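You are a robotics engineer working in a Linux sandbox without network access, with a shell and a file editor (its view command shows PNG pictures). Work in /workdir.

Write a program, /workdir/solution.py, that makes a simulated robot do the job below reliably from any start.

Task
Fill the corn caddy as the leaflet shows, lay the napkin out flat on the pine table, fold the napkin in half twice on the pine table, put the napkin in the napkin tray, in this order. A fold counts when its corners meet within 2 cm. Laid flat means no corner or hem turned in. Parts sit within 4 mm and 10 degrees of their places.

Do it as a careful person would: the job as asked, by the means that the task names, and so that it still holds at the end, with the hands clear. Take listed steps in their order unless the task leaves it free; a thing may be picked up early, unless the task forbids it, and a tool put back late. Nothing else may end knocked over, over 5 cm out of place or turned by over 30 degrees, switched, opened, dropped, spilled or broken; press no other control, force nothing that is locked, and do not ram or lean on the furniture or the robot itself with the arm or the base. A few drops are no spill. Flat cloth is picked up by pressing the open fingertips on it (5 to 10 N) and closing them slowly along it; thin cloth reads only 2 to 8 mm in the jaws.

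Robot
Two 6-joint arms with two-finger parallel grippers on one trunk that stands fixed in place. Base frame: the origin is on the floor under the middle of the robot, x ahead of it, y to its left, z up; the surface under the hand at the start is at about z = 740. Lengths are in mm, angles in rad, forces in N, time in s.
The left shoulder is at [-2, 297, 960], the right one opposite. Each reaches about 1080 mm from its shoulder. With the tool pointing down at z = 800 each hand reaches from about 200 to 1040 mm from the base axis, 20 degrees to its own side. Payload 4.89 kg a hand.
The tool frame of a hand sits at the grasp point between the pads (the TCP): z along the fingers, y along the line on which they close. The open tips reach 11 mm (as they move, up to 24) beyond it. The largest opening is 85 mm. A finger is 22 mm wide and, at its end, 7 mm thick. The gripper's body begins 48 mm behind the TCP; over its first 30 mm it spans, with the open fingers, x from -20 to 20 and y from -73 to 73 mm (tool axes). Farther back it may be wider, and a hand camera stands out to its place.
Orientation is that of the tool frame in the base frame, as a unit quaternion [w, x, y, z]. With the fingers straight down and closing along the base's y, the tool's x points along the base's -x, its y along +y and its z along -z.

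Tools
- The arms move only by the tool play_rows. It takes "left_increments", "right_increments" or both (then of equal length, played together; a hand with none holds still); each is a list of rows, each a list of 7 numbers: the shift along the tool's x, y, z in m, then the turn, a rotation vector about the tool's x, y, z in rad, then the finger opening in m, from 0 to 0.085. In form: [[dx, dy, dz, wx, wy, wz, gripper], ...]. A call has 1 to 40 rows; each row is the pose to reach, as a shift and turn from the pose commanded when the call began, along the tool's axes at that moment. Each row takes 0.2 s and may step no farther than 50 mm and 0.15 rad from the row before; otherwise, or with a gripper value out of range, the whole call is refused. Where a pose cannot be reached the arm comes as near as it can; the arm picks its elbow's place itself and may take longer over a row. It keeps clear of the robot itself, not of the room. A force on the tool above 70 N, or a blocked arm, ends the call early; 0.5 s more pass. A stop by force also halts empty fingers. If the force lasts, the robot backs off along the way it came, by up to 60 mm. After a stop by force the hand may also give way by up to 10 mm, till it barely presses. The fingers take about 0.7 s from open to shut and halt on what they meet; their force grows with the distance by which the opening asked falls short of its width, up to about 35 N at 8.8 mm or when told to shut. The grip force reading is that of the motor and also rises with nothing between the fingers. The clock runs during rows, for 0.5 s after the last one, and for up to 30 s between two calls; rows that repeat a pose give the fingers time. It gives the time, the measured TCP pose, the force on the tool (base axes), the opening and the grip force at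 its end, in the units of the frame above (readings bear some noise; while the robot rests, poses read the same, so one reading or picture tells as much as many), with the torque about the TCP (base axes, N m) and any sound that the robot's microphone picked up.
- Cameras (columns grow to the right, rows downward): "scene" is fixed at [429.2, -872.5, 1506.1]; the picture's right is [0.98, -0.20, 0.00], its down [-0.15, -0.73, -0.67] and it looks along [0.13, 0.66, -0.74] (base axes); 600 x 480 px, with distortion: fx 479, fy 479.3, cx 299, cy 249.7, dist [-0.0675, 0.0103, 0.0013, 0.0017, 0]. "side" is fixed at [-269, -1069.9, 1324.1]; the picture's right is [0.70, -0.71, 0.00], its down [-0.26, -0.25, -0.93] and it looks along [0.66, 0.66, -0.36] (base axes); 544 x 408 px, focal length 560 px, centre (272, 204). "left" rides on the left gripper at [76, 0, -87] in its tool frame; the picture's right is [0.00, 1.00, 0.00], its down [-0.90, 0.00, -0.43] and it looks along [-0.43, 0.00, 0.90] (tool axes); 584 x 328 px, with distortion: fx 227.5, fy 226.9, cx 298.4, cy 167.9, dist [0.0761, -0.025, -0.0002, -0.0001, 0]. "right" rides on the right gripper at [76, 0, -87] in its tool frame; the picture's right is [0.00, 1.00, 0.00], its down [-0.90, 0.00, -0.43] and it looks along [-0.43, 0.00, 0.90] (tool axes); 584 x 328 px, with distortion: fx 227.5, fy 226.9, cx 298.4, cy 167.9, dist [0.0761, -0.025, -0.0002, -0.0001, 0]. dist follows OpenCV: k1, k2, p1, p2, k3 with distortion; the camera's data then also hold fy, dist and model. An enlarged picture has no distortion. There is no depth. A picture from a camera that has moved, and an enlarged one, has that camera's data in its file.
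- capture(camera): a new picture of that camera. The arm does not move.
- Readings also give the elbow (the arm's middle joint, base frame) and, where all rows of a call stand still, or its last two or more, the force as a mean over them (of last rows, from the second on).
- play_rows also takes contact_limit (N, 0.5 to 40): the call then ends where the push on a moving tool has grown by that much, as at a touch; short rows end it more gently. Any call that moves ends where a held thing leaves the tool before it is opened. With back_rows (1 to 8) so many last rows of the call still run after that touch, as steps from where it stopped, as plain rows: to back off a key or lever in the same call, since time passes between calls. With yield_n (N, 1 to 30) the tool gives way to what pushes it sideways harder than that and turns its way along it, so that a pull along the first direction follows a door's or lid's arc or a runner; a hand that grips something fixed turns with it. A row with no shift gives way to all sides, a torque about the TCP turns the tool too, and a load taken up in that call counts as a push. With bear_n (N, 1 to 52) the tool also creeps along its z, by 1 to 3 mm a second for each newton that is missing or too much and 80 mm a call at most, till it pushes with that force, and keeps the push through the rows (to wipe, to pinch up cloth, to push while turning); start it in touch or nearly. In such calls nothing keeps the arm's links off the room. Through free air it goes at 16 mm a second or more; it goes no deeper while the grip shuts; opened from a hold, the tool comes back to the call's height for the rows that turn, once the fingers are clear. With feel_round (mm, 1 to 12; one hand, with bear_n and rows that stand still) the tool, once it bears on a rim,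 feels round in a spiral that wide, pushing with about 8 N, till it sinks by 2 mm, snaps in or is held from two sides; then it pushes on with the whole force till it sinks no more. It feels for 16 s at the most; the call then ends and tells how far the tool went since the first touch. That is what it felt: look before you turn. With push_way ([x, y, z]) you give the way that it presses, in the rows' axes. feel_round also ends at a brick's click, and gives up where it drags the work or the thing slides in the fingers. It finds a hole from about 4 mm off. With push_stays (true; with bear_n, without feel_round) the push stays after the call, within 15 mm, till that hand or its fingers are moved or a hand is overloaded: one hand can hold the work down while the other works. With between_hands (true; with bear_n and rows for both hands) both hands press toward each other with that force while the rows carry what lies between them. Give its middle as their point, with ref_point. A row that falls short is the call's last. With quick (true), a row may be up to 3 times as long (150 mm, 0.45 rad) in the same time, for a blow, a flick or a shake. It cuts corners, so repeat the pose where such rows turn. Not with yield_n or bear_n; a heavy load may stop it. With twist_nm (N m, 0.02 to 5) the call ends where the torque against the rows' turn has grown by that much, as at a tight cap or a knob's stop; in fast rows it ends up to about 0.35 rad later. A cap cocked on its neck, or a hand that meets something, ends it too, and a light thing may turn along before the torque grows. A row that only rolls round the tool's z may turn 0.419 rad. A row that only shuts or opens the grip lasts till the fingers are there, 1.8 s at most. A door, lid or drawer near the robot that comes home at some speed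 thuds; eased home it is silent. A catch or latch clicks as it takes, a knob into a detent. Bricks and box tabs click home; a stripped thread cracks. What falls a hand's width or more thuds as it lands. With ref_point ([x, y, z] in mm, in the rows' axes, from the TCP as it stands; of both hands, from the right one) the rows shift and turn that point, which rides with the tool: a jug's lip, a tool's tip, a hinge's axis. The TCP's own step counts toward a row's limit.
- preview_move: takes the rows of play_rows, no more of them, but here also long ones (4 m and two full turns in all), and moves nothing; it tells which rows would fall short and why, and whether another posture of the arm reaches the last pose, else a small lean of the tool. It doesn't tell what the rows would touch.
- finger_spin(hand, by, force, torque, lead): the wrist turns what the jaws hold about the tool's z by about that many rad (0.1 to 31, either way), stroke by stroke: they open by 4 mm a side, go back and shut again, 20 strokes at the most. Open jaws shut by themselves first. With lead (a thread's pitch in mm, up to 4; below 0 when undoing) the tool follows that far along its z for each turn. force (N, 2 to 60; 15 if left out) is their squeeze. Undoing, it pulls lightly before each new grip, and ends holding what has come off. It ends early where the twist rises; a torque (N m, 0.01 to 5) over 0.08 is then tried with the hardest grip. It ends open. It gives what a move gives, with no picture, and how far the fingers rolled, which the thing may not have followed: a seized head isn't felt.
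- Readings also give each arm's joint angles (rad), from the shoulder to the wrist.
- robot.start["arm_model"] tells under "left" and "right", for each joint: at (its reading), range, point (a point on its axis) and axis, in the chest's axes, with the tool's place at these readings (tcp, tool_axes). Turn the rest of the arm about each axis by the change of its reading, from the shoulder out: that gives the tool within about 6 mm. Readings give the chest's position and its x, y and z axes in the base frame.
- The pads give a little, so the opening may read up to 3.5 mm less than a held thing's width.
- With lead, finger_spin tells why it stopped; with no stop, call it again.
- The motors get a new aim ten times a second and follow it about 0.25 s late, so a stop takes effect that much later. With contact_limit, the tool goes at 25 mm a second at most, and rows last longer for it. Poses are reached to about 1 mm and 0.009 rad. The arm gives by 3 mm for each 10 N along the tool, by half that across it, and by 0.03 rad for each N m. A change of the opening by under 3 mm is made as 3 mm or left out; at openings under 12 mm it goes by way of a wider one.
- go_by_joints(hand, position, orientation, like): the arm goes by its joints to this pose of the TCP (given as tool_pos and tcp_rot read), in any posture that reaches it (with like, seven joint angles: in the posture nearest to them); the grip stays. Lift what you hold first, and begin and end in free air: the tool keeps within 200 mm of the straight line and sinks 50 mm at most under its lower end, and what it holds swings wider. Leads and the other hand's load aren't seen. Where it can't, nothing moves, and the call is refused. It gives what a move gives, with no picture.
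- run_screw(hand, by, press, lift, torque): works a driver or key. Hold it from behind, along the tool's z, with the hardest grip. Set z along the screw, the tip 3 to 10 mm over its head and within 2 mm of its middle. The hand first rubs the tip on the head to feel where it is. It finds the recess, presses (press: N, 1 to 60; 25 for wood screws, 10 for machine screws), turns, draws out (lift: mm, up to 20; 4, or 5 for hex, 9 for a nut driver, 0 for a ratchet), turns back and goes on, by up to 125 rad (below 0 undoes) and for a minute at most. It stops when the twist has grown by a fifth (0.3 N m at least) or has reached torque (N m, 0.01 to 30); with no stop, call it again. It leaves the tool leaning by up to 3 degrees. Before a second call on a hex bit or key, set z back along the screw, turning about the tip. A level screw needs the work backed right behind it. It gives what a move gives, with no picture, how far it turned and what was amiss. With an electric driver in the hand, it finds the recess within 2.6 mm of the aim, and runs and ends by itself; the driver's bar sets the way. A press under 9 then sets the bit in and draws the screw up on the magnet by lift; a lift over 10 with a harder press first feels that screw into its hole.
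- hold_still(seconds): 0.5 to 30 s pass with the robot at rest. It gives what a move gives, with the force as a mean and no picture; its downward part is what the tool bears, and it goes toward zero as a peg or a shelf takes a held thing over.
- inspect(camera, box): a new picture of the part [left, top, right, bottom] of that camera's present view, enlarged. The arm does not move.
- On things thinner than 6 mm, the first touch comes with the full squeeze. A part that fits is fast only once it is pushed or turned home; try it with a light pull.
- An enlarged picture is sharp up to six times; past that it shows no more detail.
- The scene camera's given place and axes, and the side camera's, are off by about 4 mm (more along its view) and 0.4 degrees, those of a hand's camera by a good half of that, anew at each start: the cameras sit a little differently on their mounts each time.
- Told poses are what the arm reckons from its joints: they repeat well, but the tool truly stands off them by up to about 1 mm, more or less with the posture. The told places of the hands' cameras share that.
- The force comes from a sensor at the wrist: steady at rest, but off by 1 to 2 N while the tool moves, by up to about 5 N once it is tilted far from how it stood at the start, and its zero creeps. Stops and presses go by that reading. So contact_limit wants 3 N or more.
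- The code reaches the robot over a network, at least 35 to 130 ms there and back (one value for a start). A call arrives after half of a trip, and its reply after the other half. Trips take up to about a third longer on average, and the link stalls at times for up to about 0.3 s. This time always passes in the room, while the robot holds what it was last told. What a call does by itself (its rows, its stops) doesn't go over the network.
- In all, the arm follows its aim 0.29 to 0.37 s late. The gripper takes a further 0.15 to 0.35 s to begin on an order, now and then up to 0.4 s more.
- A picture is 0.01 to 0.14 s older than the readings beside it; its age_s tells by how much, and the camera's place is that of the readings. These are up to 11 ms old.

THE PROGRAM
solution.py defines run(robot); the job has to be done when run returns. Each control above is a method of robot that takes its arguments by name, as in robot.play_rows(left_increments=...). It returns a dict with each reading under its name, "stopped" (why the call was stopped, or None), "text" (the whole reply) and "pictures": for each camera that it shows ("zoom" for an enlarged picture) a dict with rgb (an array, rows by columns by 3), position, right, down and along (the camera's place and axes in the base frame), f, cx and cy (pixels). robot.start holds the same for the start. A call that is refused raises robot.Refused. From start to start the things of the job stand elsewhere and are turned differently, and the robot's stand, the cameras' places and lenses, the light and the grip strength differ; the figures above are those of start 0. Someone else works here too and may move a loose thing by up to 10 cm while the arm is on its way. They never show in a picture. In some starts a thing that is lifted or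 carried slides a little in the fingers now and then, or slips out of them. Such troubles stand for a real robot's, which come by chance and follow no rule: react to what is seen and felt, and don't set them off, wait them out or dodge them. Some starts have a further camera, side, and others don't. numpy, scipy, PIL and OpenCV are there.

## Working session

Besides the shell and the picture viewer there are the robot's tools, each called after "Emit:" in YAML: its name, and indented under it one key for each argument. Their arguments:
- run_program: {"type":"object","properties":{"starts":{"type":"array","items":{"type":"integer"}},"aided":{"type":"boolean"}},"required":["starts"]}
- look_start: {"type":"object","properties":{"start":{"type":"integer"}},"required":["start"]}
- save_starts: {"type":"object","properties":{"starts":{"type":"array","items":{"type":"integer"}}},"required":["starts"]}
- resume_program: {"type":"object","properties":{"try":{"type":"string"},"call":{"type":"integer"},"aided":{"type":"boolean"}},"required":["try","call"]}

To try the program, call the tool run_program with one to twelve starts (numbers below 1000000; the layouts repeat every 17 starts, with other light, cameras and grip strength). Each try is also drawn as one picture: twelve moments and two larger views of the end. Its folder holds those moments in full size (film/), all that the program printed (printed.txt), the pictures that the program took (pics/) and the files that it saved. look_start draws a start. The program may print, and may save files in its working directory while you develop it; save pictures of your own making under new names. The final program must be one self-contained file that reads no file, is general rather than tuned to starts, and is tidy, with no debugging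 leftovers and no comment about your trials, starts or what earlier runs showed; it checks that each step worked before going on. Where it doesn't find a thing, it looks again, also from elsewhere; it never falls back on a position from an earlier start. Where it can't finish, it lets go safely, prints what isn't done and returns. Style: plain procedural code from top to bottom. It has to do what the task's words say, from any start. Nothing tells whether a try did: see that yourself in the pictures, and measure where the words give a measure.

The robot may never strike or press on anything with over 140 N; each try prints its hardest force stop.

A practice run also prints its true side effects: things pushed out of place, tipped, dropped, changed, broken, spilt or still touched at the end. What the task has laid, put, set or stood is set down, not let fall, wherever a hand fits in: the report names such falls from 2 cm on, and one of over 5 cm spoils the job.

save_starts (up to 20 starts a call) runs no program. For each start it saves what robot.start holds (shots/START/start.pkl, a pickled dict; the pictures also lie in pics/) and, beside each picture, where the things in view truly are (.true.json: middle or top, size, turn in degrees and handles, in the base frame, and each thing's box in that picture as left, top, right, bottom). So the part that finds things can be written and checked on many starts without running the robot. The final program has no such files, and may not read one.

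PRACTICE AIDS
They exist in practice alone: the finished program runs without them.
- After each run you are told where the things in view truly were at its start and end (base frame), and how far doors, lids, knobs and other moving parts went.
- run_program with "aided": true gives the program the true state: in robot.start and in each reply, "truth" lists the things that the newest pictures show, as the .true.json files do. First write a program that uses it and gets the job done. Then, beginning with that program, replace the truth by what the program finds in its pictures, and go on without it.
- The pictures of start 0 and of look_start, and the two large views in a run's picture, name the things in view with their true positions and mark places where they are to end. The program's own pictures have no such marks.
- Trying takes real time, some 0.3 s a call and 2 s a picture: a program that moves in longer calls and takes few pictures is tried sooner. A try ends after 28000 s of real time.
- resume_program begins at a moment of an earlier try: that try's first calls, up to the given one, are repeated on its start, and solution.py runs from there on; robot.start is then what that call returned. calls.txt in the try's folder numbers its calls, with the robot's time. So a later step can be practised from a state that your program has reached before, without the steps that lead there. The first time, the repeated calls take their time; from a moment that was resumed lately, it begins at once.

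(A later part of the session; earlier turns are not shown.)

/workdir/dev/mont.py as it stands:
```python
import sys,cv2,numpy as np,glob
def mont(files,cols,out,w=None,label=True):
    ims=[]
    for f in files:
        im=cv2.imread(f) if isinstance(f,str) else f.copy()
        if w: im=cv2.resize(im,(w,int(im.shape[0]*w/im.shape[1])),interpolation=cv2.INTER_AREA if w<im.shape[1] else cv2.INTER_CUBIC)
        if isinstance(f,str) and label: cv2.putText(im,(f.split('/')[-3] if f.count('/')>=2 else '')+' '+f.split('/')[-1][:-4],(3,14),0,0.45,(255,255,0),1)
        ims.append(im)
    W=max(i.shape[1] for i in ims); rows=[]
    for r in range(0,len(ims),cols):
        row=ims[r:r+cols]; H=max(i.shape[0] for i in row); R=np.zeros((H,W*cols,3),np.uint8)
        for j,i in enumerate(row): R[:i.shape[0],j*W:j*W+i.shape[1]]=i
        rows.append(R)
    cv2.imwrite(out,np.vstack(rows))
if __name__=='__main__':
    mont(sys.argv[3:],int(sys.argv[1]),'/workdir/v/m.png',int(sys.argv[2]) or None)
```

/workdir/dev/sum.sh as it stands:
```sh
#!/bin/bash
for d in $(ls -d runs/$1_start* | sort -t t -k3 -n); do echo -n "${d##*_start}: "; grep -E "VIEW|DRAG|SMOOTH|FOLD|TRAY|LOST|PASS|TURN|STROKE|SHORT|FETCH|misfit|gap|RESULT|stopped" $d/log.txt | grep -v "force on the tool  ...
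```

Emit:
run_program:
  starts: [0,2,3,6,7,8,10,11,12,13,14,16]
  aided: true

```text
start 0: the program ran to its end; ended at 222 s after 88 calls; force stops 0; side effects: none; picture: runs/044_start0/film.png
truly, at the start (base frame, mm): corn caddy middle [457.0, -394.0, 756.0], turned -80.0 degrees; salt shaker middle [637.0, -401.0, 784.0], turned -165.0 degrees; chili shaker middle [744.0, -370.0, 772.0], turned 136.0 degrees; lavender shaker middle [703.0, -433.0, 784.0], turned -21.0 degrees; butter cup middle [595.0, -543.0, 760.0], turned -45.0 degrees; butter cup lid middle [684.0, -265.0, 764.0], turned 136.0 degrees; corn holder middle [783.0, -440.0, 749.0], turned 35.0 degrees; corn holder middle [624.0, -292.0, 761.0], turned 129.0 degrees; napkin middle [598.0, -34.0, 761.0], its own corners [[598.0, -128.0, 741.0], [509.0, -51.0, 741.0], [674.0, 66.0, 742.0], [656.0, -24.0, 777.0]], 22% lying open; pine table top [748.0, -240.0, 740.0], turned 90.0 degrees; napkin tray top [516.0, 309.0, 746.0], turned -96.0 degrees; seasoning board middle [643.0, -370.0, 758.0], turned -90.0 degrees; napkin tray middle [516.0, 309.0, 755.0], turned -96.0 degrees
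truly, at the end (base frame, mm): corn caddy middle [457.0, -394.0, 756.0], turned -80.0 degrees; salt shaker middle [637.0, -401.0, 784.0], turned -165.0 degrees; chili shaker middle [744.0, -370.0, 772.0], turned 136.0 degrees; lavender shaker middle [703.0, -433.0, 784.0], turned -21.0 degrees; butter cup middle [595.0, -543.0, 760.0], turned -45.0 degrees; butter cup lid middle [684.0, -265.0, 764.0], turned 136.0 degrees; corn holder middle [783.0, -440.0, 749.0], turned 35.0 degrees; corn holder middle [624.0, -292.0, 761.0], turned 129.0 degrees; napkin middle [551.0, -8.0, 743.0], its own corners [[730.0, 76.0, 744.0], [382.0, 67.0, 741.0], [377.0, 61.0, 754.0], [728.0, 67.0, 741.0]], 49% lying open; pine table top [748.0, -240.0, 740.0], turned 90.0 degrees; napkin tray top [516.0, 309.0, 746.0], turned -96.0 degrees; napkin tray middle [516.0, 309.0, 755.0], turned -96.0 degrees

start 2: the program ran to its end; ended at 240 s after 111 calls; force stops 1, the hardest at 70 N; side effects: none; picture: runs/044_start2/film.png
truly, at the start (base frame, mm): corn caddy middle [462.0, -391.0, 756.0], turned -82.0 degrees; salt shaker middle [621.0, -593.0, 772.0], turned 46.0 degrees; chili shaker middle [593.0, -480.0, 784.0], turned 62.0 degrees; lavender shaker middle [707.0, -560.0, 772.0], turned 18.0 degrees; butter cup middle [605.0, -403.0, 772.0], turned 66.0 degrees; butter cup lid middle [683.0, -328.0, 764.0], turned -88.0 degrees; corn holder middle [699.0, -492.0, 761.0], turned 121.0 degrees; corn holder middle [553.0, -552.0, 749.0], turned -88.0 degrees; napkin middle [646.0, -129.0, 761.0], its own corners [[636.0, -254.0, 741.0], [584.0, -163.0, 741.0], [700.0, -27.0, 742.0], [650.0, -105.0, 784.0]], 22% lying open; pine table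 top [748.0, -290.0, 740.0], turned 90.0 degrees; napkin tray top [514.0, 229.0, 746.0], turned -94.0 degrees; seasoning board middle [643.0, -420.0, 758.0], turned -90.0 degrees; napkin tray middle [514.0, 229.0, 755.0], turned -94.0 degrees
truly, at the end (base frame, mm): corn caddy middle [462.0, -391.0, 756.0], turned -82.0 degrees; salt shaker middle [621.0, -593.0, 772.0], turned 46.0 degrees; chili shaker middle [593.0, -480.0, 784.0], turned 62.0 degrees; lavender shaker middle [707.0, -560.0, 772.0], turned 18.0 degrees; butter cup middle [605.0, -403.0, 772.0], turned 66.0 degrees; butter cup lid middle [683.0, -328.0, 764.0], turned -88.0 degrees; corn holder middle [699.0, -492.0, 761.0], turned 121.0 degrees; corn holder middle [553.0, -552.0, 749.0], turned -88.0 degrees; napkin middle [645.0, -77.0, 745.0], its own corners [[708.0, -187.0, 751.0], [698.0, 38.0, 741.0], [516.0, 102.0, 764.0], [531.0, -206.0, 741.0]], 67% lying open; pine table top [748.0, -290.0, 740.0], turned 90.0 degrees; napkin tray top [514.0, 229.0, 746.0], turned -94.0 degrees; napkin tray middle [514.0, 229.0, 755.0], turned -94.0 degrees

start 3: the program ran to its end; ended at 216 s after 89 calls; force stops 0; side effects: none; picture: runs/044_start3/film.png
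truly, at the start (base frame, mm): corn caddy middle [456.0, -397.0, 756.0], turned -91.0 degrees; salt shaker middle [674.0, -576.0, 757.0], turned 177.0 degrees; chili shaker middle [750.0, -474.0, 772.0], turned -11.0 degrees; lavender shaker middle [596.0, -561.0, 772.0], turned 15.0 degrees; butter cup middle [702.0, -383.0, 772.0], turned 4.0 degrees; butter cup lid middle [598.0, -371.0, 764.0], turned -93.0 degrees; corn holder middle [666.0, -323.0, 761.0], turned 38.0 degrees; corn holder middle [633.0, -320.0, 761.0], turned -23.0 degrees; napkin middle [586.0, -90.0, 761.0], its own corners [[578.0, -178.0, 741.0], [508.0, -97.0, 741.0], [652.0, 10.0, 741.0], [605.0, -73.0, 793.0]], 22% lying open; pine table top [748.0, -290.0, 740.0], turned 90.0 degrees; napkin tray top [521.0, 263.0, 746.0], turned -92.0 degrees; napkin tray middle [521.0, 263.0, 755.0], turned -92.0 degrees; seasoning board middle [632.0, -408.0, 758.0], turned -93.0 degrees
truly, at the end (base frame, mm): corn caddy middle [456.0, -397.0, 756.0], turned -91.0 degrees; salt shaker middle [674.0, -576.0, 757.0], turned 177.0 degrees; chili shaker middle [750.0, -474.0, 772.0], turned -11.0 degrees; lavender shaker middle [596.0, -561.0, 772.0], turned 15.0 degrees; butter cup middle [702.0, -383.0, 772.0], turned 4.0 degrees; butter cup lid middle [598.0, -371.0, 764.0], turned -93.0 degrees; corn holder middle [666.0, -323.0, 761.0], turned 38.0 degrees; corn holder middle [633.0, -320.0, 761.0], turned -23.0 degrees; napkin middle [636.0, -100.0, 745.0], its own corners [[703.0, 51.0, 745.0], [717.0, -147.0, 745.0], [491.0, -168.0, 750.0], [468.0, 50.0, 741.0]], 60% lying open; pine table top [748.0, -290.0, 740.0], turned 90.0 degrees; napkin tray top [521.0, 263.0, 746.0], turned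 -92.0 degrees; napkin tray middle [521.0, 263.0, 755.0], turned -92.0 degrees

start 6: the program ran to its end; ended at 265 s after 129 calls; force stops 0; side effects: none; picture: runs/044_start6/film.png
truly, at the start (base frame, mm): corn caddy middle [451.0, -397.0, 756.0], turned -90.0 degrees; salt shaker middle [656.0, -258.0, 784.0], turned -19.0 degrees; chili shaker middle [723.0, -317.0, 772.0], turned 26.0 degrees; lavender shaker middle [750.0, -404.0, 772.0], turned -144.0 degrees; butter cup middle [662.0, -544.0, 760.0], turned 94.0 degrees; butter cup lid middle [593.0, -319.0, 764.0], turned -93.0 degrees; corn holder middle [586.0, -385.0, 761.0], turned 107.0 degrees; corn holder middle [671.0, -318.0, 761.0], turned -155.0 degrees; napkin middle [597.0, -68.0, 762.0], its own corners [[567.0, -167.0, 741.0], [513.0, -74.0, 741.0], [678.0, -2.0, 745.0], [604.0, -77.0, 802.0]], 22% lying open; pine table top [748.0, -240.0, 740.0], turned 90.0 degrees; napkin tray top [507.0, 288.0, 746.0], turned -81.0 degrees; seasoning board middle [628.0, -357.0, 758.0], turned -93.0 degrees; napkin tray middle [507.0, 288.0, 755.0], turned -81.0 degrees
truly, at the end (base frame, mm): corn caddy middle [451.0, -397.0, 756.0], turned -90.0 degrees; salt shaker middle [656.0, -259.0, 784.0], turned -20.0 degrees; chili shaker middle [723.0, -317.0, 772.0], turned 26.0 degrees; lavender shaker middle [750.0, -404.0, 772.0], turned -144.0 degrees; butter cup middle [662.0, -544.0, 760.0], turned 94.0 degrees; butter cup lid middle [593.0, -319.0, 764.0], turned -93.0 degrees; corn holder middle [586.0, -385.0, 761.0], turned 107.0 degrees; corn holder middle [671.0, -318.0, 761.0], turned -155.0 degrees; napkin middle [503.0, 295.0, 748.0], its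 own corners [[598.0, 227.0, 750.0], [599.0, 225.0, 749.0], [604.0, 223.0, 748.0], [603.0, 230.0, 747.0]], 27% lying open; pine table top [748.0, -240.0, 740.0], turned 90.0 degrees; napkin tray top [507.0, 288.0, 746.0], turned -81.0 degrees; seasoning board middle [628.0, -357.0, 758.0], turned -93.0 degrees; napkin tray middle [507.0, 288.0, 755.0], turned -81.0 degrees

start 7: the program ran to its end; ended at 244 s after 103 calls; force stops 0; side effects: none; picture: runs/044_start7/film.png
truly, at the start (base frame, mm): corn caddy middle [497.0, -351.0, 756.0], turned -95.0 degrees; salt shaker middle [735.0, -291.0, 784.0], turned -165.0 degrees; chili shaker middle [582.0, -479.0, 757.0], turned -91.0 degrees; lavender shaker middle [813.0, -413.0, 772.0], turned -62.0 degrees; butter cup middle [657.0, -406.0, 772.0], turned -90.0 degrees; butter cup lid middle [657.0, -334.0, 764.0], turned -90.0 degrees; corn holder middle [685.0, -537.0, 749.0], turned 82.0 degrees; corn holder middle [787.0, -295.0, 749.0], turned -23.0 degrees; napkin middle [669.0, -66.0, 761.0], its own corners [[677.0, -168.0, 741.0], [585.0, -100.0, 741.0], [731.0, 40.0, 741.0], [752.0, -67.0, 747.0]], 23% lying open; pine table top [798.0, -240.0, 740.0], turned 90.0 degrees; napkin tray top [552.0, 272.0, 746.0], turned -95.0 degrees; napkin tray middle [552.0, 272.0, 755.0], turned -95.0 degrees; seasoning board middle [693.0, -370.0, 758.0], turned -90.0 degrees
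truly, at the end (base frame, mm): corn caddy middle [497.0, -351.0, 756.0], turned -95.0 degrees; salt shaker middle [735.0, -291.0, 784.0], turned -165.0 degrees; chili shaker middle [582.0, -479.0, 757.0], turned -91.0 degrees; lavender shaker middle [813.0, -413.0, 772.0], turned -62.0 degrees; butter cup middle [657.0, -406.0, 772.0], turned -90.0 degrees; butter cup lid middle [657.0, -334.0, 764.0], turned -90.0 degrees; corn holder middle [685.0, -537.0, 749.0], turned 82.0 degrees; corn holder middle [787.0, -295.0, 749.0], turned -23.0 degrees; napkin middle [631.0, -69.0, 742.0], its own corners [[448.0, 99.0, 744.0], [464.0, -192.0, 745.0], [812.0, -184.0, 742.0], [800.0, 109.0, 741.0]], 91% lying open; pine table top [798.0, -240.0, 740.0], turned 90.0 degrees; napkin tray top [552.0, 272.0, 746.0], turned -95.0 degrees; napkin tray middle [552.0, 272.0, 755.0], turned -95.0 degrees

start 8: the program ran to its end; ended at 273 s after 128 calls; force stops 1, the hardest at 70 N; side effects: none; picture: runs/044_start8/film.png
truly, at the start (base frame, mm): corn caddy middle [472.0, -400.0, 756.0], turned -92.0 degrees; salt shaker middle [608.0, -372.0, 784.0], turned -64.0 degrees; chili shaker middle [602.0, -594.0, 757.0], turned -179.0 degrees; lavender shaker middle [754.0, -399.0, 772.0], turned 116.0 degrees; butter cup middle [607.0, -456.0, 772.0], turned -90.0 degrees; butter cup lid middle [719.0, -579.0, 752.0], turned 63.0 degrees; corn holder middle [667.0, -368.0, 761.0], turned 153.0 degrees; corn holder middle [744.0, -470.0, 749.0], turned 127.0 degrees; napkin middle [567.0, -50.0, 760.0], its own corners [[557.0, -134.0, 741.0], [492.0, -54.0, 741.0], [646.0, 49.0, 742.0], [585.0, -38.0, 793.0]], 23% lying open; pine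 table top [748.0, -290.0, 740.0], turned 90.0 degrees; napkin tray top [535.0, 238.0, 746.0], turned -67.0 degrees; seasoning board middle [643.0, -420.0, 758.0], turned -90.0 degrees; napkin tray middle [535.0, 238.0, 755.0], turned -67.0 degrees
truly, at the end (base frame, mm): corn caddy middle [472.0, -400.0, 756.0], turned -92.0 degrees; salt shaker middle [608.0, -372.0, 784.0], turned -64.0 degrees; chili shaker middle [602.0, -594.0, 757.0], turned -179.0 degrees; lavender shaker middle [754.0, -399.0, 772.0], turned 116.0 degrees; butter cup middle [607.0, -456.0, 772.0], turned -90.0 degrees; butter cup lid middle [719.0, -579.0, 752.0], turned 63.0 degrees; corn holder middle [667.0, -368.0, 761.0], turned 153.0 degrees; corn holder middle [744.0, -470.0, 749.0], turned 127.0 degrees; napkin middle [506.0, -123.0, 742.0], its own corners [[666.0, -303.0, 748.0], [357.0, -287.0, 746.0], [338.0, 64.0, 734.0], [688.0, 44.0, 745.0]], 95% lying open; pine table top [748.0, -290.0, 740.0], turned 90.0 degrees; napkin tray top [535.0, 238.0, 746.0], turned -67.0 degrees; napkin tray middle [535.0, 238.0, 755.0], turned -67.0 degrees

start 10: the program ran to its end; ended at 255 s after 105 calls; force stops 0; side effects: none; picture: runs/044_start10/film.png
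truly, at the start (base frame, mm): corn caddy middle [369.0, -424.0, 756.0], turned -89.0 degrees; salt shaker middle [605.0, -366.0, 784.0], turned 150.0 degrees; chili shaker middle [678.0, -463.0, 772.0], turned -117.0 degrees; lavender shaker middle [599.0, -581.0, 757.0], turned 6.0 degrees; butter cup middle [552.0, -458.0, 772.0], turned 149.0 degrees; butter cup lid middle [502.0, -385.0, 764.0], turned -84.0 degrees; corn holder middle [462.0, -602.0, 749.0], turned 146.0 degrees; corn holder middle [563.0, -562.0, 749.0], turned 127.0 degrees; napkin middle [580.0, -84.0, 763.0], its own corners [[577.0, -181.0, 741.0], [503.0, -107.0, 741.0], [643.0, 3.0, 741.0], [589.0, -79.0, 803.0]], 22% lying open; pine table top [648.0, -290.0, 740.0], turned 90.0 degrees; napkin tray top [435.0, 234.0, 746.0], turned -71.0 degrees; seasoning board middle [542.0, -417.0, 758.0], turned -84.0 degrees; napkin tray middle [435.0, 234.0, 755.0], turned -71.0 degrees
truly, at the end (base frame, mm): corn caddy middle [369.0, -424.0, 756.0], turned -89.0 degrees; salt shaker middle [605.0, -366.0, 784.0], turned 150.0 degrees; chili shaker middle [678.0, -463.0, 772.0], turned -117.0 degrees; lavender shaker middle [599.0, -581.0, 757.0], turned 6.0 degrees; butter cup middle [552.0, -458.0, 772.0], turned 149.0 degrees; butter cup lid middle [502.0, -385.0, 764.0], turned -84.0 degrees; corn holder middle [462.0, -602.0, 749.0], turned 146.0 degrees; corn holder middle [563.0, -562.0, 749.0], turned 127.0 degrees; napkin middle [538.0, -101.0, 743.0], its own corners [[653.0, -280.0, 741.0], [375.0, -280.0, 743.0], [372.0, 75.0, 741.0], [662.0, 68.0, 741.0]], 83% lying open; pine table top [648.0, -290.0, 740.0], turned 90.0 degrees; napkin tray top [435.0, 234.0, 746.0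], turned -71.0 degrees; napkin tray middle [435.0, 234.0, 755.0], turned -71.0 degrees

start 11: the program ran to its end; ended at 217 s after 89 calls; force stops 1, the hardest at 70 N; side effects: none; picture: runs/044_start11/film.png
truly, at the start (base frame, mm): corn caddy middle [318.0, -331.0, 756.0], turned -94.0 degrees; salt shaker middle [531.0, -254.0, 784.0], turned -120.0 degrees; chili shaker middle [612.0, -430.0, 757.0], turned 89.0 degrees; lavender shaker middle [621.0, -239.0, 772.0], turned -121.0 degrees; butter cup middle [464.0, -509.0, 760.0], turned 149.0 degrees; butter cup lid middle [447.0, -366.0, 764.0], turned -73.0 degrees; corn holder middle [664.0, -298.0, 749.0], turned 21.0 degrees; corn holder middle [520.0, -413.0, 761.0], turned -135.0 degrees; napkin middle [439.0, 38.0, 761.0], its own corners [[450.0, -60.0, 741.0], [362.0, 9.0, 741.0], [498.0, 124.0, 741.0], [488.0, 30.0, 796.0]], 24% lying open; pine table top [598.0, -190.0, 740.0], turned 90.0 degrees; napkin tray top [349.0, 335.0, 746.0], turned -83.0 degrees; seasoning board middle [491.0, -327.0, 758.0], turned -92.0 degrees; caddy leaflet middle [808.0, -222.0, 873.0], turned -86.0 degrees; blue t-shirt middle [588.0, -816.0, 768.0], its own corners (two of the hem, then the upper outer ends) [[525.0, -798.0, 742.0], [554.0, -885.0, 742.0], [584.0, -912.0, 741.0], [544.0, -733.0, 741.0]], the middle of its top edge [688.0, -837.0, 742.0], 20% lying open
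truly, at the end (base frame, mm): corn caddy middle [318.0, -331.0, 756.0], turned -94.0 degrees; salt shaker middle [531.0, -254.0, 784.0], turned -120.0 degrees; chili shaker middle [612.0, -430.0, 757.0], turned 89.0 degrees; lavender shaker middle [621.0, -239.0, 772.0], turned -121.0 degrees; butter cup middle [464.0, -509.0, 760.0], turned 149.0 degrees; butter cup lid middle [447.0, -366.0, 764.0], turned -73.0 degrees; corn holder middle [664.0, -298.0, 749.0], turned 21.0 degrees; corn holder middle [520.0, -413.0, 761.0], turned -135.0 degrees; napkin middle [350.0, 349.0, 750.0], its own corners [[261.0, 430.0, 747.0], [260.0, 427.0, 747.0], [263.0, 430.0, 748.0], [273.0, 428.0, 746.0]], 25% lying open; pine table top [598.0, -190.0, 740.0], turned 90.0 degrees; napkin tray top [349.0, 335.0, 746.0], turned -83.0 degrees; seasoning board middle [491.0, -327.0, 758.0], turned -92.0 degrees; napkin tray middle [349.0, 335.0, 755.0], turned -83.0 degrees; caddy leaflet middle [808.0, -222.0, 873.0], turned -86.0 degrees

start 12: the program ran to its end; ended at 253 s after 119 calls; force stops 0; side effects: none; picture: runs/044_start12/film.png
truly, at the start (base frame, mm): corn caddy middle [443.0, -436.0, 756.0], turned -91.0 degrees; salt shaker middle [755.0, -520.0, 772.0], turned -110.0 degrees; chili shaker middle [747.0, -326.0, 772.0], turned -155.0 degrees; lavender shaker middle [649.0, -314.0, 784.0], turned 10.0 degrees; butter cup middle [673.0, -515.0, 772.0], turned 60.0 degrees; butter cup lid middle [759.0, -394.0, 752.0], turned -75.0 degrees; corn holder middle [549.0, -490.0, 749.0], turned -2.0 degrees; corn holder middle [703.0, -448.0, 761.0], turned 104.0 degrees; napkin middle [639.0, -51.0, 761.0], its own corners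 [[621.0, -141.0, 741.0], [557.0, -45.0, 741.0], [719.0, 14.0, 741.0], [663.0, -45.0, 782.0]], 22% lying open; pine table top [748.0, -290.0, 740.0], turned 90.0 degrees; napkin tray top [537.0, 252.0, 746.0], turned -90.0 degrees; seasoning board middle [643.0, -420.0, 758.0], turned -90.0 degrees; napkin tray middle [537.0, 252.0, 755.0], turned -90.0 degrees
truly, at the end (base frame, mm): corn caddy middle [443.0, -436.0, 756.0], turned -91.0 degrees; salt shaker middle [755.0, -520.0, 772.0], turned -110.0 degrees; chili shaker middle [747.0, -326.0, 772.0], turned -155.0 degrees; lavender shaker middle [649.0, -314.0, 784.0], turned 10.0 degrees; butter cup middle [673.0, -515.0, 772.0], turned 60.0 degrees; butter cup lid middle [759.0, -394.0, 752.0], turned -75.0 degrees; corn holder middle [549.0, -490.0, 749.0], turned -2.0 degrees; corn holder middle [703.0, -448.0, 761.0], turned 104.0 degrees; napkin middle [628.0, -133.0, 752.0], its own corners [[491.0, -106.0, 741.0], [524.0, -154.0, 740.0], [587.0, -41.0, 741.0], [770.0, -70.0, 741.0]], 31% lying open; pine table top [748.0, -290.0, 740.0], turned 90.0 degrees; napkin tray top [537.0, 252.0, 746.0], turned -90.0 degrees; napkin tray middle [537.0, 252.0, 755.0], turned -90.0 degrees

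start 13: the program ran to its end; ended at 240 s after 107 calls; force stops 1, the hardest at 70 N; side effects: none; picture: runs/044_start13/film.png
truly, at the start (base frame, mm): corn caddy middle [356.0, -407.0, 756.0], turned -84.0 degrees; salt shaker middle [560.0, -371.0, 784.0], turned -120.0 degrees; chili shaker middle [591.0, -501.0, 784.0], turned 148.0 degrees; lavender shaker middle [504.0, -457.0, 784.0], turned 128.0 degrees; butter cup middle [673.0, -355.0, 760.0], turned 153.0 degrees; butter cup lid middle [656.0, -441.0, 752.0], turned -14.0 degrees; corn holder middle [547.0, -555.0, 749.0], turned 71.0 degrees; corn holder middle [485.0, -355.0, 761.0], turned -56.0 degrees; napkin middle [518.0, -53.0, 762.0], its own corners [[496.0, -134.0, 741.0], [435.0, -51.0, 741.0], [605.0, 16.0, 741.0], [528.0, -65.0, 801.0]], 22% lying open; pine table top [648.0, -290.0, 740.0], turned 90.0 degrees; napkin tray top [436.0, 259.0, 746.0], turned -90.0 degrees; seasoning board middle [527.0, -409.0, 758.0], turned -91.0 degrees; napkin tray middle [436.0, 259.0, 755.0], turned -90.0 degrees
truly, at the end (base frame, mm): corn caddy middle [356.0, -407.0, 756.0], turned -84.0 degrees; salt shaker middle [560.0, -371.0, 784.0], turned -120.0 degrees; chili shaker middle [591.0, -501.0, 784.0], turned 148.0 degrees; lavender shaker middle [504.0, -457.0, 784.0], turned 128.0 degrees; butter cup middle [673.0, -355.0, 760.0], turned 153.0 degrees; butter cup lid middle [656.0, -441.0, 752.0], turned -14.0 degrees; corn holder middle [547.0, -555.0, 749.0], turned 71.0 degrees; corn holder middle [485.0, -355.0, 761.0], turned -56.0 degrees; napkin middle [540.0, -83.0, 743.0], its own corners [[365.0, 82.0, 744.0], [601.0, 94.0, 744.0],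 [602.0, -246.0, 744.0], [395.0, -267.0, 743.0]], 79% lying open; pine table top [648.0, -290.0, 740.0], turned 90.0 degrees; napkin tray top [436.0, 259.0, 746.0], turned -90.0 degrees; napkin tray middle [436.0, 259.0, 755.0], turned -90.0 degrees

start 14: the program ran to its end; ended at 211 s after 90 calls; force stops 0; side effects: none; picture: runs/044_start14/film.png
truly, at the start (base frame, mm): corn caddy middle [348.0, -305.0, 756.0], turned -85.0 degrees; salt shaker middle [538.0, -462.0, 772.0], turned -68.0 degrees; chili shaker middle [674.0, -233.0, 772.0], turned 150.0 degrees; lavender shaker middle [495.0, -272.0, 784.0], turned 7.0 degrees; butter cup middle [564.0, -353.0, 772.0], turned 122.0 degrees; butter cup lid middle [678.0, -393.0, 752.0], turned 172.0 degrees; corn holder middle [597.0, -267.0, 761.0], turned -16.0 degrees; corn holder middle [460.0, -381.0, 751.0], turned 16.0 degrees; napkin middle [558.0, 48.0, 759.0], its own corners [[532.0, -73.0, 741.0], [474.0, 31.0, 741.0], [631.0, 128.0, 741.0], [570.0, 65.0, 791.0]], 23% lying open; pine table top [648.0, -190.0, 740.0], turned 90.0 degrees; napkin tray top [388.0, 362.0, 746.0], turned -88.0 degrees; seasoning board middle [551.0, -317.0, 758.0], turned -92.0 degrees; caddy leaflet middle [868.0, -239.0, 873.0], turned -90.0 degrees; napkin tray middle [388.0, 362.0, 755.0], turned -88.0 degrees
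truly, at the end (base frame, mm): corn caddy middle [348.0, -305.0, 756.0], turned -85.0 degrees; salt shaker middle [538.0, -462.0, 772.0], turned -68.0 degrees; chili shaker middle [674.0, -233.0, 772.0], turned 150.0 degrees; lavender shaker middle [495.0, -272.0, 784.0], turned 7.0 degrees; butter cup middle [564.0, -353.0, 772.0], turned 122.0 degrees; butter cup lid middle [678.0, -393.0, 752.0], turned 172.0 degrees; corn holder middle [597.0, -267.0, 761.0], turned -16.0 degrees; corn holder middle [460.0, -381.0, 751.0], turned 16.0 degrees; napkin middle [502.0, 47.0, 756.0], its own corners [[663.0, 43.0, 764.0], [474.0, -17.0, 741.0], [430.0, 88.0, 741.0], [400.0, 17.0, 770.0]], 27% lying open; pine table top [648.0, -190.0, 740.0], turned 90.0 degrees; napkin tray top [388.0, 362.0, 746.0], turned -88.0 degrees; napkin tray middle [388.0, 362.0, 755.0], turned -88.0 degrees

start 16: the program ran to its end; ended at 225 s after 107 calls; force stops 0; side effects: none; picture: runs/044_start16/film.png
truly, at the start (base frame, mm): corn caddy middle [394.0, -413.0, 756.0], turned -86.0 degrees; salt shaker middle [685.0, -452.0, 772.0], turned -47.0 degrees; chili shaker middle [535.0, -577.0, 772.0], turned -37.0 degrees; lavender shaker middle [566.0, -461.0, 784.0], turned 82.0 degrees; butter cup middle [720.0, -371.0, 760.0], turned 39.0 degrees; butter cup lid middle [535.0, -362.0, 764.0], turned 133.0 degrees; corn holder middle [627.0, -307.0, 761.0], turned -101.0 degrees; corn holder middle [610.0, -452.0, 761.0], turned -175.0 degrees; napkin middle [498.0, -70.0, 762.0], its own corners [[470.0, -162.0, 741.0], [439.0, -85.0, 741.0], [588.0, -22.0, 742.0], [530.0, -66.0, 787.0]], 22% lying open; pine table top [698.0, -290.0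, 740.0], turned 90.0 degrees; napkin tray top [442.0, 249.0, 746.0], turned -85.0 degrees; seasoning board middle [593.0, -417.0, 758.0], turned -92.0 degrees; napkin tray middle [442.0, 249.0, 755.0], turned -85.0 degrees
truly, at the end (base frame, mm): corn caddy middle [394.0, -413.0, 756.0], turned -86.0 degrees; salt shaker middle [685.0, -452.0, 772.0], turned -47.0 degrees; chili shaker middle [535.0, -577.0, 772.0], turned -37.0 degrees; lavender shaker middle [566.0, -461.0, 784.0], turned 82.0 degrees; butter cup middle [720.0, -371.0, 760.0], turned 39.0 degrees; butter cup lid middle [535.0, -362.0, 764.0], turned 133.0 degrees; corn holder middle [627.0, -307.0, 761.0], turned -101.0 degrees; corn holder middle [610.0, -452.0, 761.0], turned -175.0 degrees; napkin middle [456.0, -86.0, 742.0], its own corners [[294.0, -269.0, 741.0], [533.0, -252.0, 746.0], [529.0, 88.0, 754.0], [292.0, 83.0, 740.0]], 82% lying open; pine table top [698.0, -290.0, 740.0], turned 90.0 degrees; napkin tray top [442.0, 249.0, 746.0], turned -85.0 degrees; napkin tray middle [442.0, 249.0, 755.0], turned -85.0 degrees
```

```bash
cd /workdir; dev/sum.sh 044; cat dev/maps.py
```

```text
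0: 1=0.23|PH|2=0.26|PH|3=0.36|P|4=0.50|P|5=0.67|TURN|6=0.99 (0.99) f2/2 z [4,1,2,4]|FOLD1|7=0.49 H [[-2,-9,-3],[5,6,-13]]|gap [12 2] [5 9]|8=0.49 H [[-2,-9,-3],[5,6,-13]]|RESULT the napkin is not laid flat, folded or put in its tray|221.9 real 1620
2: 1=0.21|PH|2=0.27|PH|3=0.56|TURN|LOST|4=0.58|PW| (right hand): the force on the tool passed its limit at 70 N (the readin|5=0.79|TURN|LOST|6=0.76|PW|7=0.77|TURN|LOST|8=0.81|P|9=0.68|RESULT the napkin is not laid flat, folded or put in its tray|239.5 real 1590
3: 1=0.21|PH|2=0.43|P|3=0.57|P|4=0.41|P| (left hand): slip|5=0.48|P|6=0.55|P|7=0.61|RESULT the napkin is not laid flat, folded or put in its tray|215.8 real 1568
6: 1=0.22|PH|2=0.55|P|3=0.66|TURN|4=0.86|TURN|5=0.95 (0.96) f29/4 z [1,5,2,1]|STROKE [755 -203] [ 10 -37] 55.0|STROKE [687 -213] [ 5 -19] 18.0|6=0.90 (0.90) f22/8 z [1,5,2,1]|TURN|7=0.98 (0.99) f1/4 z [1,1,1,4]|FOLD1|8=0.50 H [[6,3,0],[-3,-3,0]]|gap [3 0] [4 8]|FOLD2|9=0.25 Q7 [[0,-2,4],[0,-1,3],[1,4,1],[-2,0,1]]|gap [3 -2 7 2 8 10]|TRAY|10=0.25 Q7 [[-3,1,10],[-2,-1,9],[3,-3,8],[2,4,7]]|gap [7 -0 7 1 8 12]|RESULT None|264.5 real 1624
7: 1=0.23|PH|2=0.25|PH|3=0.26|PH|4=0.43|P|5=0.58|TURN|6=0.89 (0.89) z [4,9,2,1]|TURN|7=0.90 (0.90) z [4,1,4,1]|TURN|8=0.90 (0.91) z [4,5,2,1]|RESULT the napkin is not laid flat, folded or put in its tray|244.0 real 1622
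8: 1=0.23|PH|2=0.45|PW|3=0.76|TURN|LOST|4=0.77|PW| (right hand): the force on the tool passed its limit at 70 N (the reading|5=0.71|TURN|LOST|6=0.72|P|7=0.85|TURN|LOST|8=0.82|P|9=0.70|TURN|LOST|10=0.95 (0.95) f9/12 z [8,6,-6,5]|RESULT the napkin is not laid flat, folded or put in its tray|273.1 real 1571
10: 1=0.22|PH|2=0.47|P|3=0.64|P|4=0.84|TURN| (right hand): the arm was blocked; the commanded pose is now the measure|LOST|5=0.83|PW|6=0.72|TURN| (right hand): the arm was blocked; the commanded pose is now the measure|LOST|7=0.97 (0.99) f13/3 z [1,3,0,1]|STROKE [261 -125] [-14 4] 3.0|8=0.97 (0.99) f14/3 z [1,3,0,1]|PW|9=0.83|TURN| (right hand): the arm was blocked; the commanded pose is now the measure|LOST|10=0.97 (0.98) f13/2 z [5,3,1,1]|STROKE [263 -99] [-14 -6] 5.0|11=0.97 (0.98) f12/2 z [5,3,1,1]|PW|12=0.82|RESULT the napkin is not laid flat, folded or put in its tray|254.6 real 1560
11: 1=0.24|PH|2=0.54|P|3=0.84|PW| (left hand): the force on the tool passed its limit at 70 N (the reading|4=0.77|5=0.99 (1.00) f1/4 z [1,4,1,1]|FOLD1|6=0.50 H [[-3,0,1],[2,1,0]]|gap [5 0] [5 4]|FOLD2|7=0.25 Q14 [[1,8,2],[3,-6,1],[-7,-1,1],[3,-1,3]]|gap [4 2 9 3 8 16]|TRAY|8=0.25 Q13 [[-3,1,7],[-4,-2,7],[-1,1,8],[9,-1,6]]|gap [2 4 1 4 4 13]|RESULT None|217.1 real 1468
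12: 1=0.22|PH|2=0.47|P|3=0.70|TURN|4=0.75|TURN|LOST|5=0.77|PW|6=0.81|TURN|LOST|7=0.81|PW|8=0.79|TURN|LOST|9=0.78|PW|LOST|10=0.30|RESULT the napkin is not laid flat, folded or put in its tray|252.9 real 1626
13: 1=0.22|PH|2=0.43|P|3=0.57|P|4=0.54|P|5=0.66|TURN|LOST|6=0.66|P| (right hand): the force on the tool passed its limit at 70 N (the reading|7=0.83|TURN|LOST|8=0.94 (0.94) f64/4 z [0,7,3,6]|PW|9=0.80|RESULT the napkin is not laid flat, folded or put in its tray|240.2 real 1651
14: 1=0.22|PH|2=0.39|P|3=0.55|P|4=0.60|P|5=0.55|P|6=0.68|TURN| (left hand): slip|LOST|7=0.27|RESULT the napkin is not laid flat, folded or put in its tray|210.6 real 1505
16: 1=0.23|PH|2=0.49|P|3=0.51|P|4=0.40|P|5=0.80|TURN|LOST|6=0.79|P|7=0.55|PW|8=0.81|TURN|LOST|9=0.82|RESULT the napkin is not laid flat, folded or put in its tray|225.1 real 1507
import numpy as np,cv2,sys,glob
sys.path.insert(0,'/workdir/dev')
from mont import mont
# maps.py RUN cols W start:first[:last] ...
run=sys.argv[1]; cols=int(sys.argv[2]); W=int(sys.argv[3]); ims=[]
for a in sys.argv[4:]:
    s,*r=a.split(':'); r=[int(x) for x in r] or [1]
    for k in range(r[0],(r[1] if len(r)>1 else r[0]+cols-1)+1):
        try: d=np.load(f'runs/{run}_start{s}/map{k:02d}.npz')
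        except Exception: ims.append(np.zeros((500,540,3),np.uint8)); continue
        im=np.ascontiguousarray(d['rgb'][50:550,30:570,::-1])
        im=np.uint8(np.clip(im*(200/np.percentile(im,95)),0,255))
        if np.ndim(d['true']):
            for i,q in enumerate(d['true']): cv2.circle(im,tuple((q[:2]-d['o']-(30,50)).astype(int)),6,[(255,0,0),(0,200,0),(0,0,0),(255,255,0)][i],-1)
        cv2.putText(im,f'{s}:{k} {float(d["open"]):.2f}',(5,490),0,1,(255,255,255),2); ims.append(im)
mont(ims,cols,'v/m.png',W)
```

```bash
cd /workdir; python3 dev/maps.py 044 8 250 0:2 2:2 3:1 6:1 7:1 8:2; for s in 2 8 10 12 13 14 16; do echo "== $s"; grep -A4 TURN runs/044_start$s/log.txt | grep -E "under|faces|LOST|stopped" | cut -c1-190 | head -12; done
```

```text
== 2
107.0 under [[364,73,749],[362,-250,752]] [85.3, 85.3] [[-32,-179,0],[176,-166,2],[10,119,1],[-28,175,1]] 747
108.1 faces [[367,72,755],[362,-250,752]] [85.3, 85.3] [[-33,-178,0],[175,-165,2],[9,120,1],[-29,176,1]] 750
108.1 LOST [[367,72,755],[362,-250,752]] [85.3, 85.3]
157.6 under [[365,73,749],[364,-249,752]] [85.3, 85.3] [[184,-183,1],[-25,-178,11],[-33,171,-1],[203,169,5]] 1107
158.6 faces [[368,72,754],[363,-249,752]] [85.3, 85.3] [[182,-182,1],[-27,-177,11],[-35,172,-1],[201,170,5]] 1110
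158.6 LOST [[368,72,754],[363,-249,752]] [85.3, 85.3]
200.2 under [[376,54,737],[373,-230,738]] [85.3, 85.3] [[242,-178,6],[-38,-162,11],[-27,141,3],[194,168,3]] 1366
203.1 faces [[369,53,779],[374,-229,780]] [36.8, 37.7] [[245,-179,6],[-15,-149,33],[-14,140,1],[197,168,3]] 1384
203.1 LOST [[369,53,779],[374,-229,780]] [36.8, 37.7]
== 8
96.8 under [[359,54,754],[361,-267,768]] [85.3, 84.7] [[-27,-180,-2],[218,-153,15],[179,181,1],[-24,177,1]] 578
98.0 faces [[364,54,759],[361,-267,768]] [85.3, 84.7] [[-30,-180,-2],[215,-153,15],[176,181,1],[-27,177,1]] 581
98.0 LOST [[364,54,759],[361,-267,768]] [85.3, 84.7]
159.8 under [[360,48,753],[361,-261,766]] [85.3, 85.3] [[127,-167,3],[-22,-178,15],[-28,169,-1],[193,159,2]] 955
160.8 faces [[364,48,758],[360,-262,765]] [85.3, 85.3] [[124,-166,3],[-25,-177,15],[-31,170,-1],[190,160,2]] 958
160.8 LOST [[364,48,758],[360,-262,765]] [85.3, 85.3]
209.9 under [[360,53,754],[361,-267,768]] [84.7, 84.7] [[219,-170,3],[-23,-179,14],[-30,174,-5],[273,163,6]] 1251
210.9 faces [[363,53,758],[361,-267,768]] [84.7, 84.7] [[217,-170,3],[-25,-179,14],[-32,174,-5],[271,163,6]] 1253
210.9 LOST [[363,53,758],[361,-267,768]] [84.7, 84.7]
264.4 under [[361,49,754],[360,-263,766]] [85.3, 85.3] [[300,-197,8],[-16,-179,7],[-29,171,-2],[323,149,5]] 1546
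265.4 faces [[364,49,758],[360,-263,766]] [85.3, 85.3] [[298,-197,8],[-18,-179,7],[-31,171,-2],[321,149,5]] 1549
265.4 LOST [[364,49,758],[360,-263,766]] [85.3, 85.3]
== 10
133.1 stopped play_rows stopped in row 14 (right hand): the arm was blocked; the commanded pose is now the measure
133.1 LOST [[258,53,765],[292,-263,774]] [0.0, 0.0]
181.1 stopped play_rows stopped in row 16 (right hand): the arm was blocked; the commanded pose is now the measure
181.1 LOST [[258,55,765],[295,-266,775]] [0.0, 0.0]
220.5 stopped play_rows stopped in row 14 (right hand): the arm was blocked; the commanded pose is now the measure
220.5 LOST [[257,56,765],[295,-268,776]] [0.0, 0.0]
== 12
102.8 under [[379,40,739],[379,-217,738]] [85.3, 85.3] [[-53,-142,5],[189,-123,1],[229,133,5],[-15,110,1]] 655
105.9 faces [[357,40,778],[361,-217,778]] [13.7, 13.3] [[0,-137,31],[209,-123,1],[249,133,5],[9,114,1]] 674
121.2 under [[379,50,738],[379,-227,739]] [85.3, 85.3] [[-51,-161,1],[189,-129,1],[220,130,7],[-39,138,1]] 758
124.0 faces [[367,50,779],[372,-227,780]] [37.1, 36.7] [[-10,-157,26],[199,-129,1],[230,130,6],[-10,151,1]] 775
124.0 LOST [[367,50,779],[372,-227,780]] [37.1, 36.7]
166.4 under [[364,71,749],[362,-248,752]] [85.3, 85.3] [[224,-185,2],[-33,-181,2],[-32,174,0],[204,152,2]] 1116
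167.3 faces [[366,70,755],[361,-248,752]] [85.3, 85.3] [[222,-184,2],[-35,-180,2],[-34,175,0],[202,153,2]] 1119
167.3 LOST [[366,70,755],[361,-248,752]] [85.3, 85.3]
214.7 under [[363,70,748],[361,-247,752]] [85.3, 85.3] [[-33,-181,0],[182,-157,2],[198,178,5],[-33,172,3]] 1410
215.7 faces [[367,68,755],[361,-247,752]] [85.3, 85.3] [[-35,-181,0],[180,-157,2],[196,178,5],[-35,172,3]] 1414
215.7 LOST [[367,68,755],[361,-247,752]] [85.3, 85.3]
== 13
149.2 under [[262,52,768],[262,-209,808]] [85.0, 85.0] [[226,73,6],[37,183,19],[-28,-145,1],[202,-128,2]] 1102
150.3 faces [[265,51,770],[262,-209,808]] [85.0, 85.0] [[223,73,6],[34,183,19],[-31,-145,1],[199,-128,2]] 1105
150.3 LOST [[265,51,770],[262,-209,808]] [85.0, 85.0]
204.3 under [[262,74,781],[259,-234,811]] [85.0, 85.0] [[-21,172,0],[-25,-178,7],[330,-175,3],[235,131,6]] 1451
205.3 faces [[266,75,779],[259,-235,811]] [85.0, 85.0] [[-24,172,0],[-28,-178,7],[327,-175,3],[232,131,6]] 1454
205.3 LOST [[266,75,779],[259,-235,811]] [85.0, 85.0]
== 14
194.0 under [[278,150,739],[278,-113,739]] [85.1, 85.1] [[-43,-83,1],[-54,149,1],[220,147,17],[216,-101,20]] 1399
198.2 faces [[254,151,777],[254,-114,777]] [5.6, 6.8] [[-14,-85,10],[-8,141,32],[244,147,17],[240,-101,20]] 1425
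199.8 stopped play_rows stopped in row 4 (left hand): the held thing left the tool; the commanded pose is now the 
199.8 LOST [[289,150,909],[288,-113,909]] [0.0, 2.0]
== 16
144.4 under [[313,68,768],[314,-247,804]] [85.2, 85.2] [[210,-171,3],[-24,-175,9],[-28,172,7],[202,151,2]] 1009
145.3 faces [[316,68,771],[314,-247,804]] [85.2, 85.2] [[208,-171,3],[-26,-175,9],[-30,172,7],[200,151,2]] 1013
145.3 LOST [[316,68,771],[314,-247,804]] [85.2, 85.2]
218.0 under [[313,68,768],[314,-247,804]] [85.2, 84.8] [[-25,-179,1],[214,-162,6],[211,178,14],[-27,173,1]] 1481
218.9 faces [[317,68,770],[314,-247,804]] [85.2, 84.8] [[-28,-179,1],[211,-162,6],[208,178,14],[-30,173,1]] 1485
218.9 LOST [[317,68,770],[314,-247,804]] [85.2, 84.8]
```

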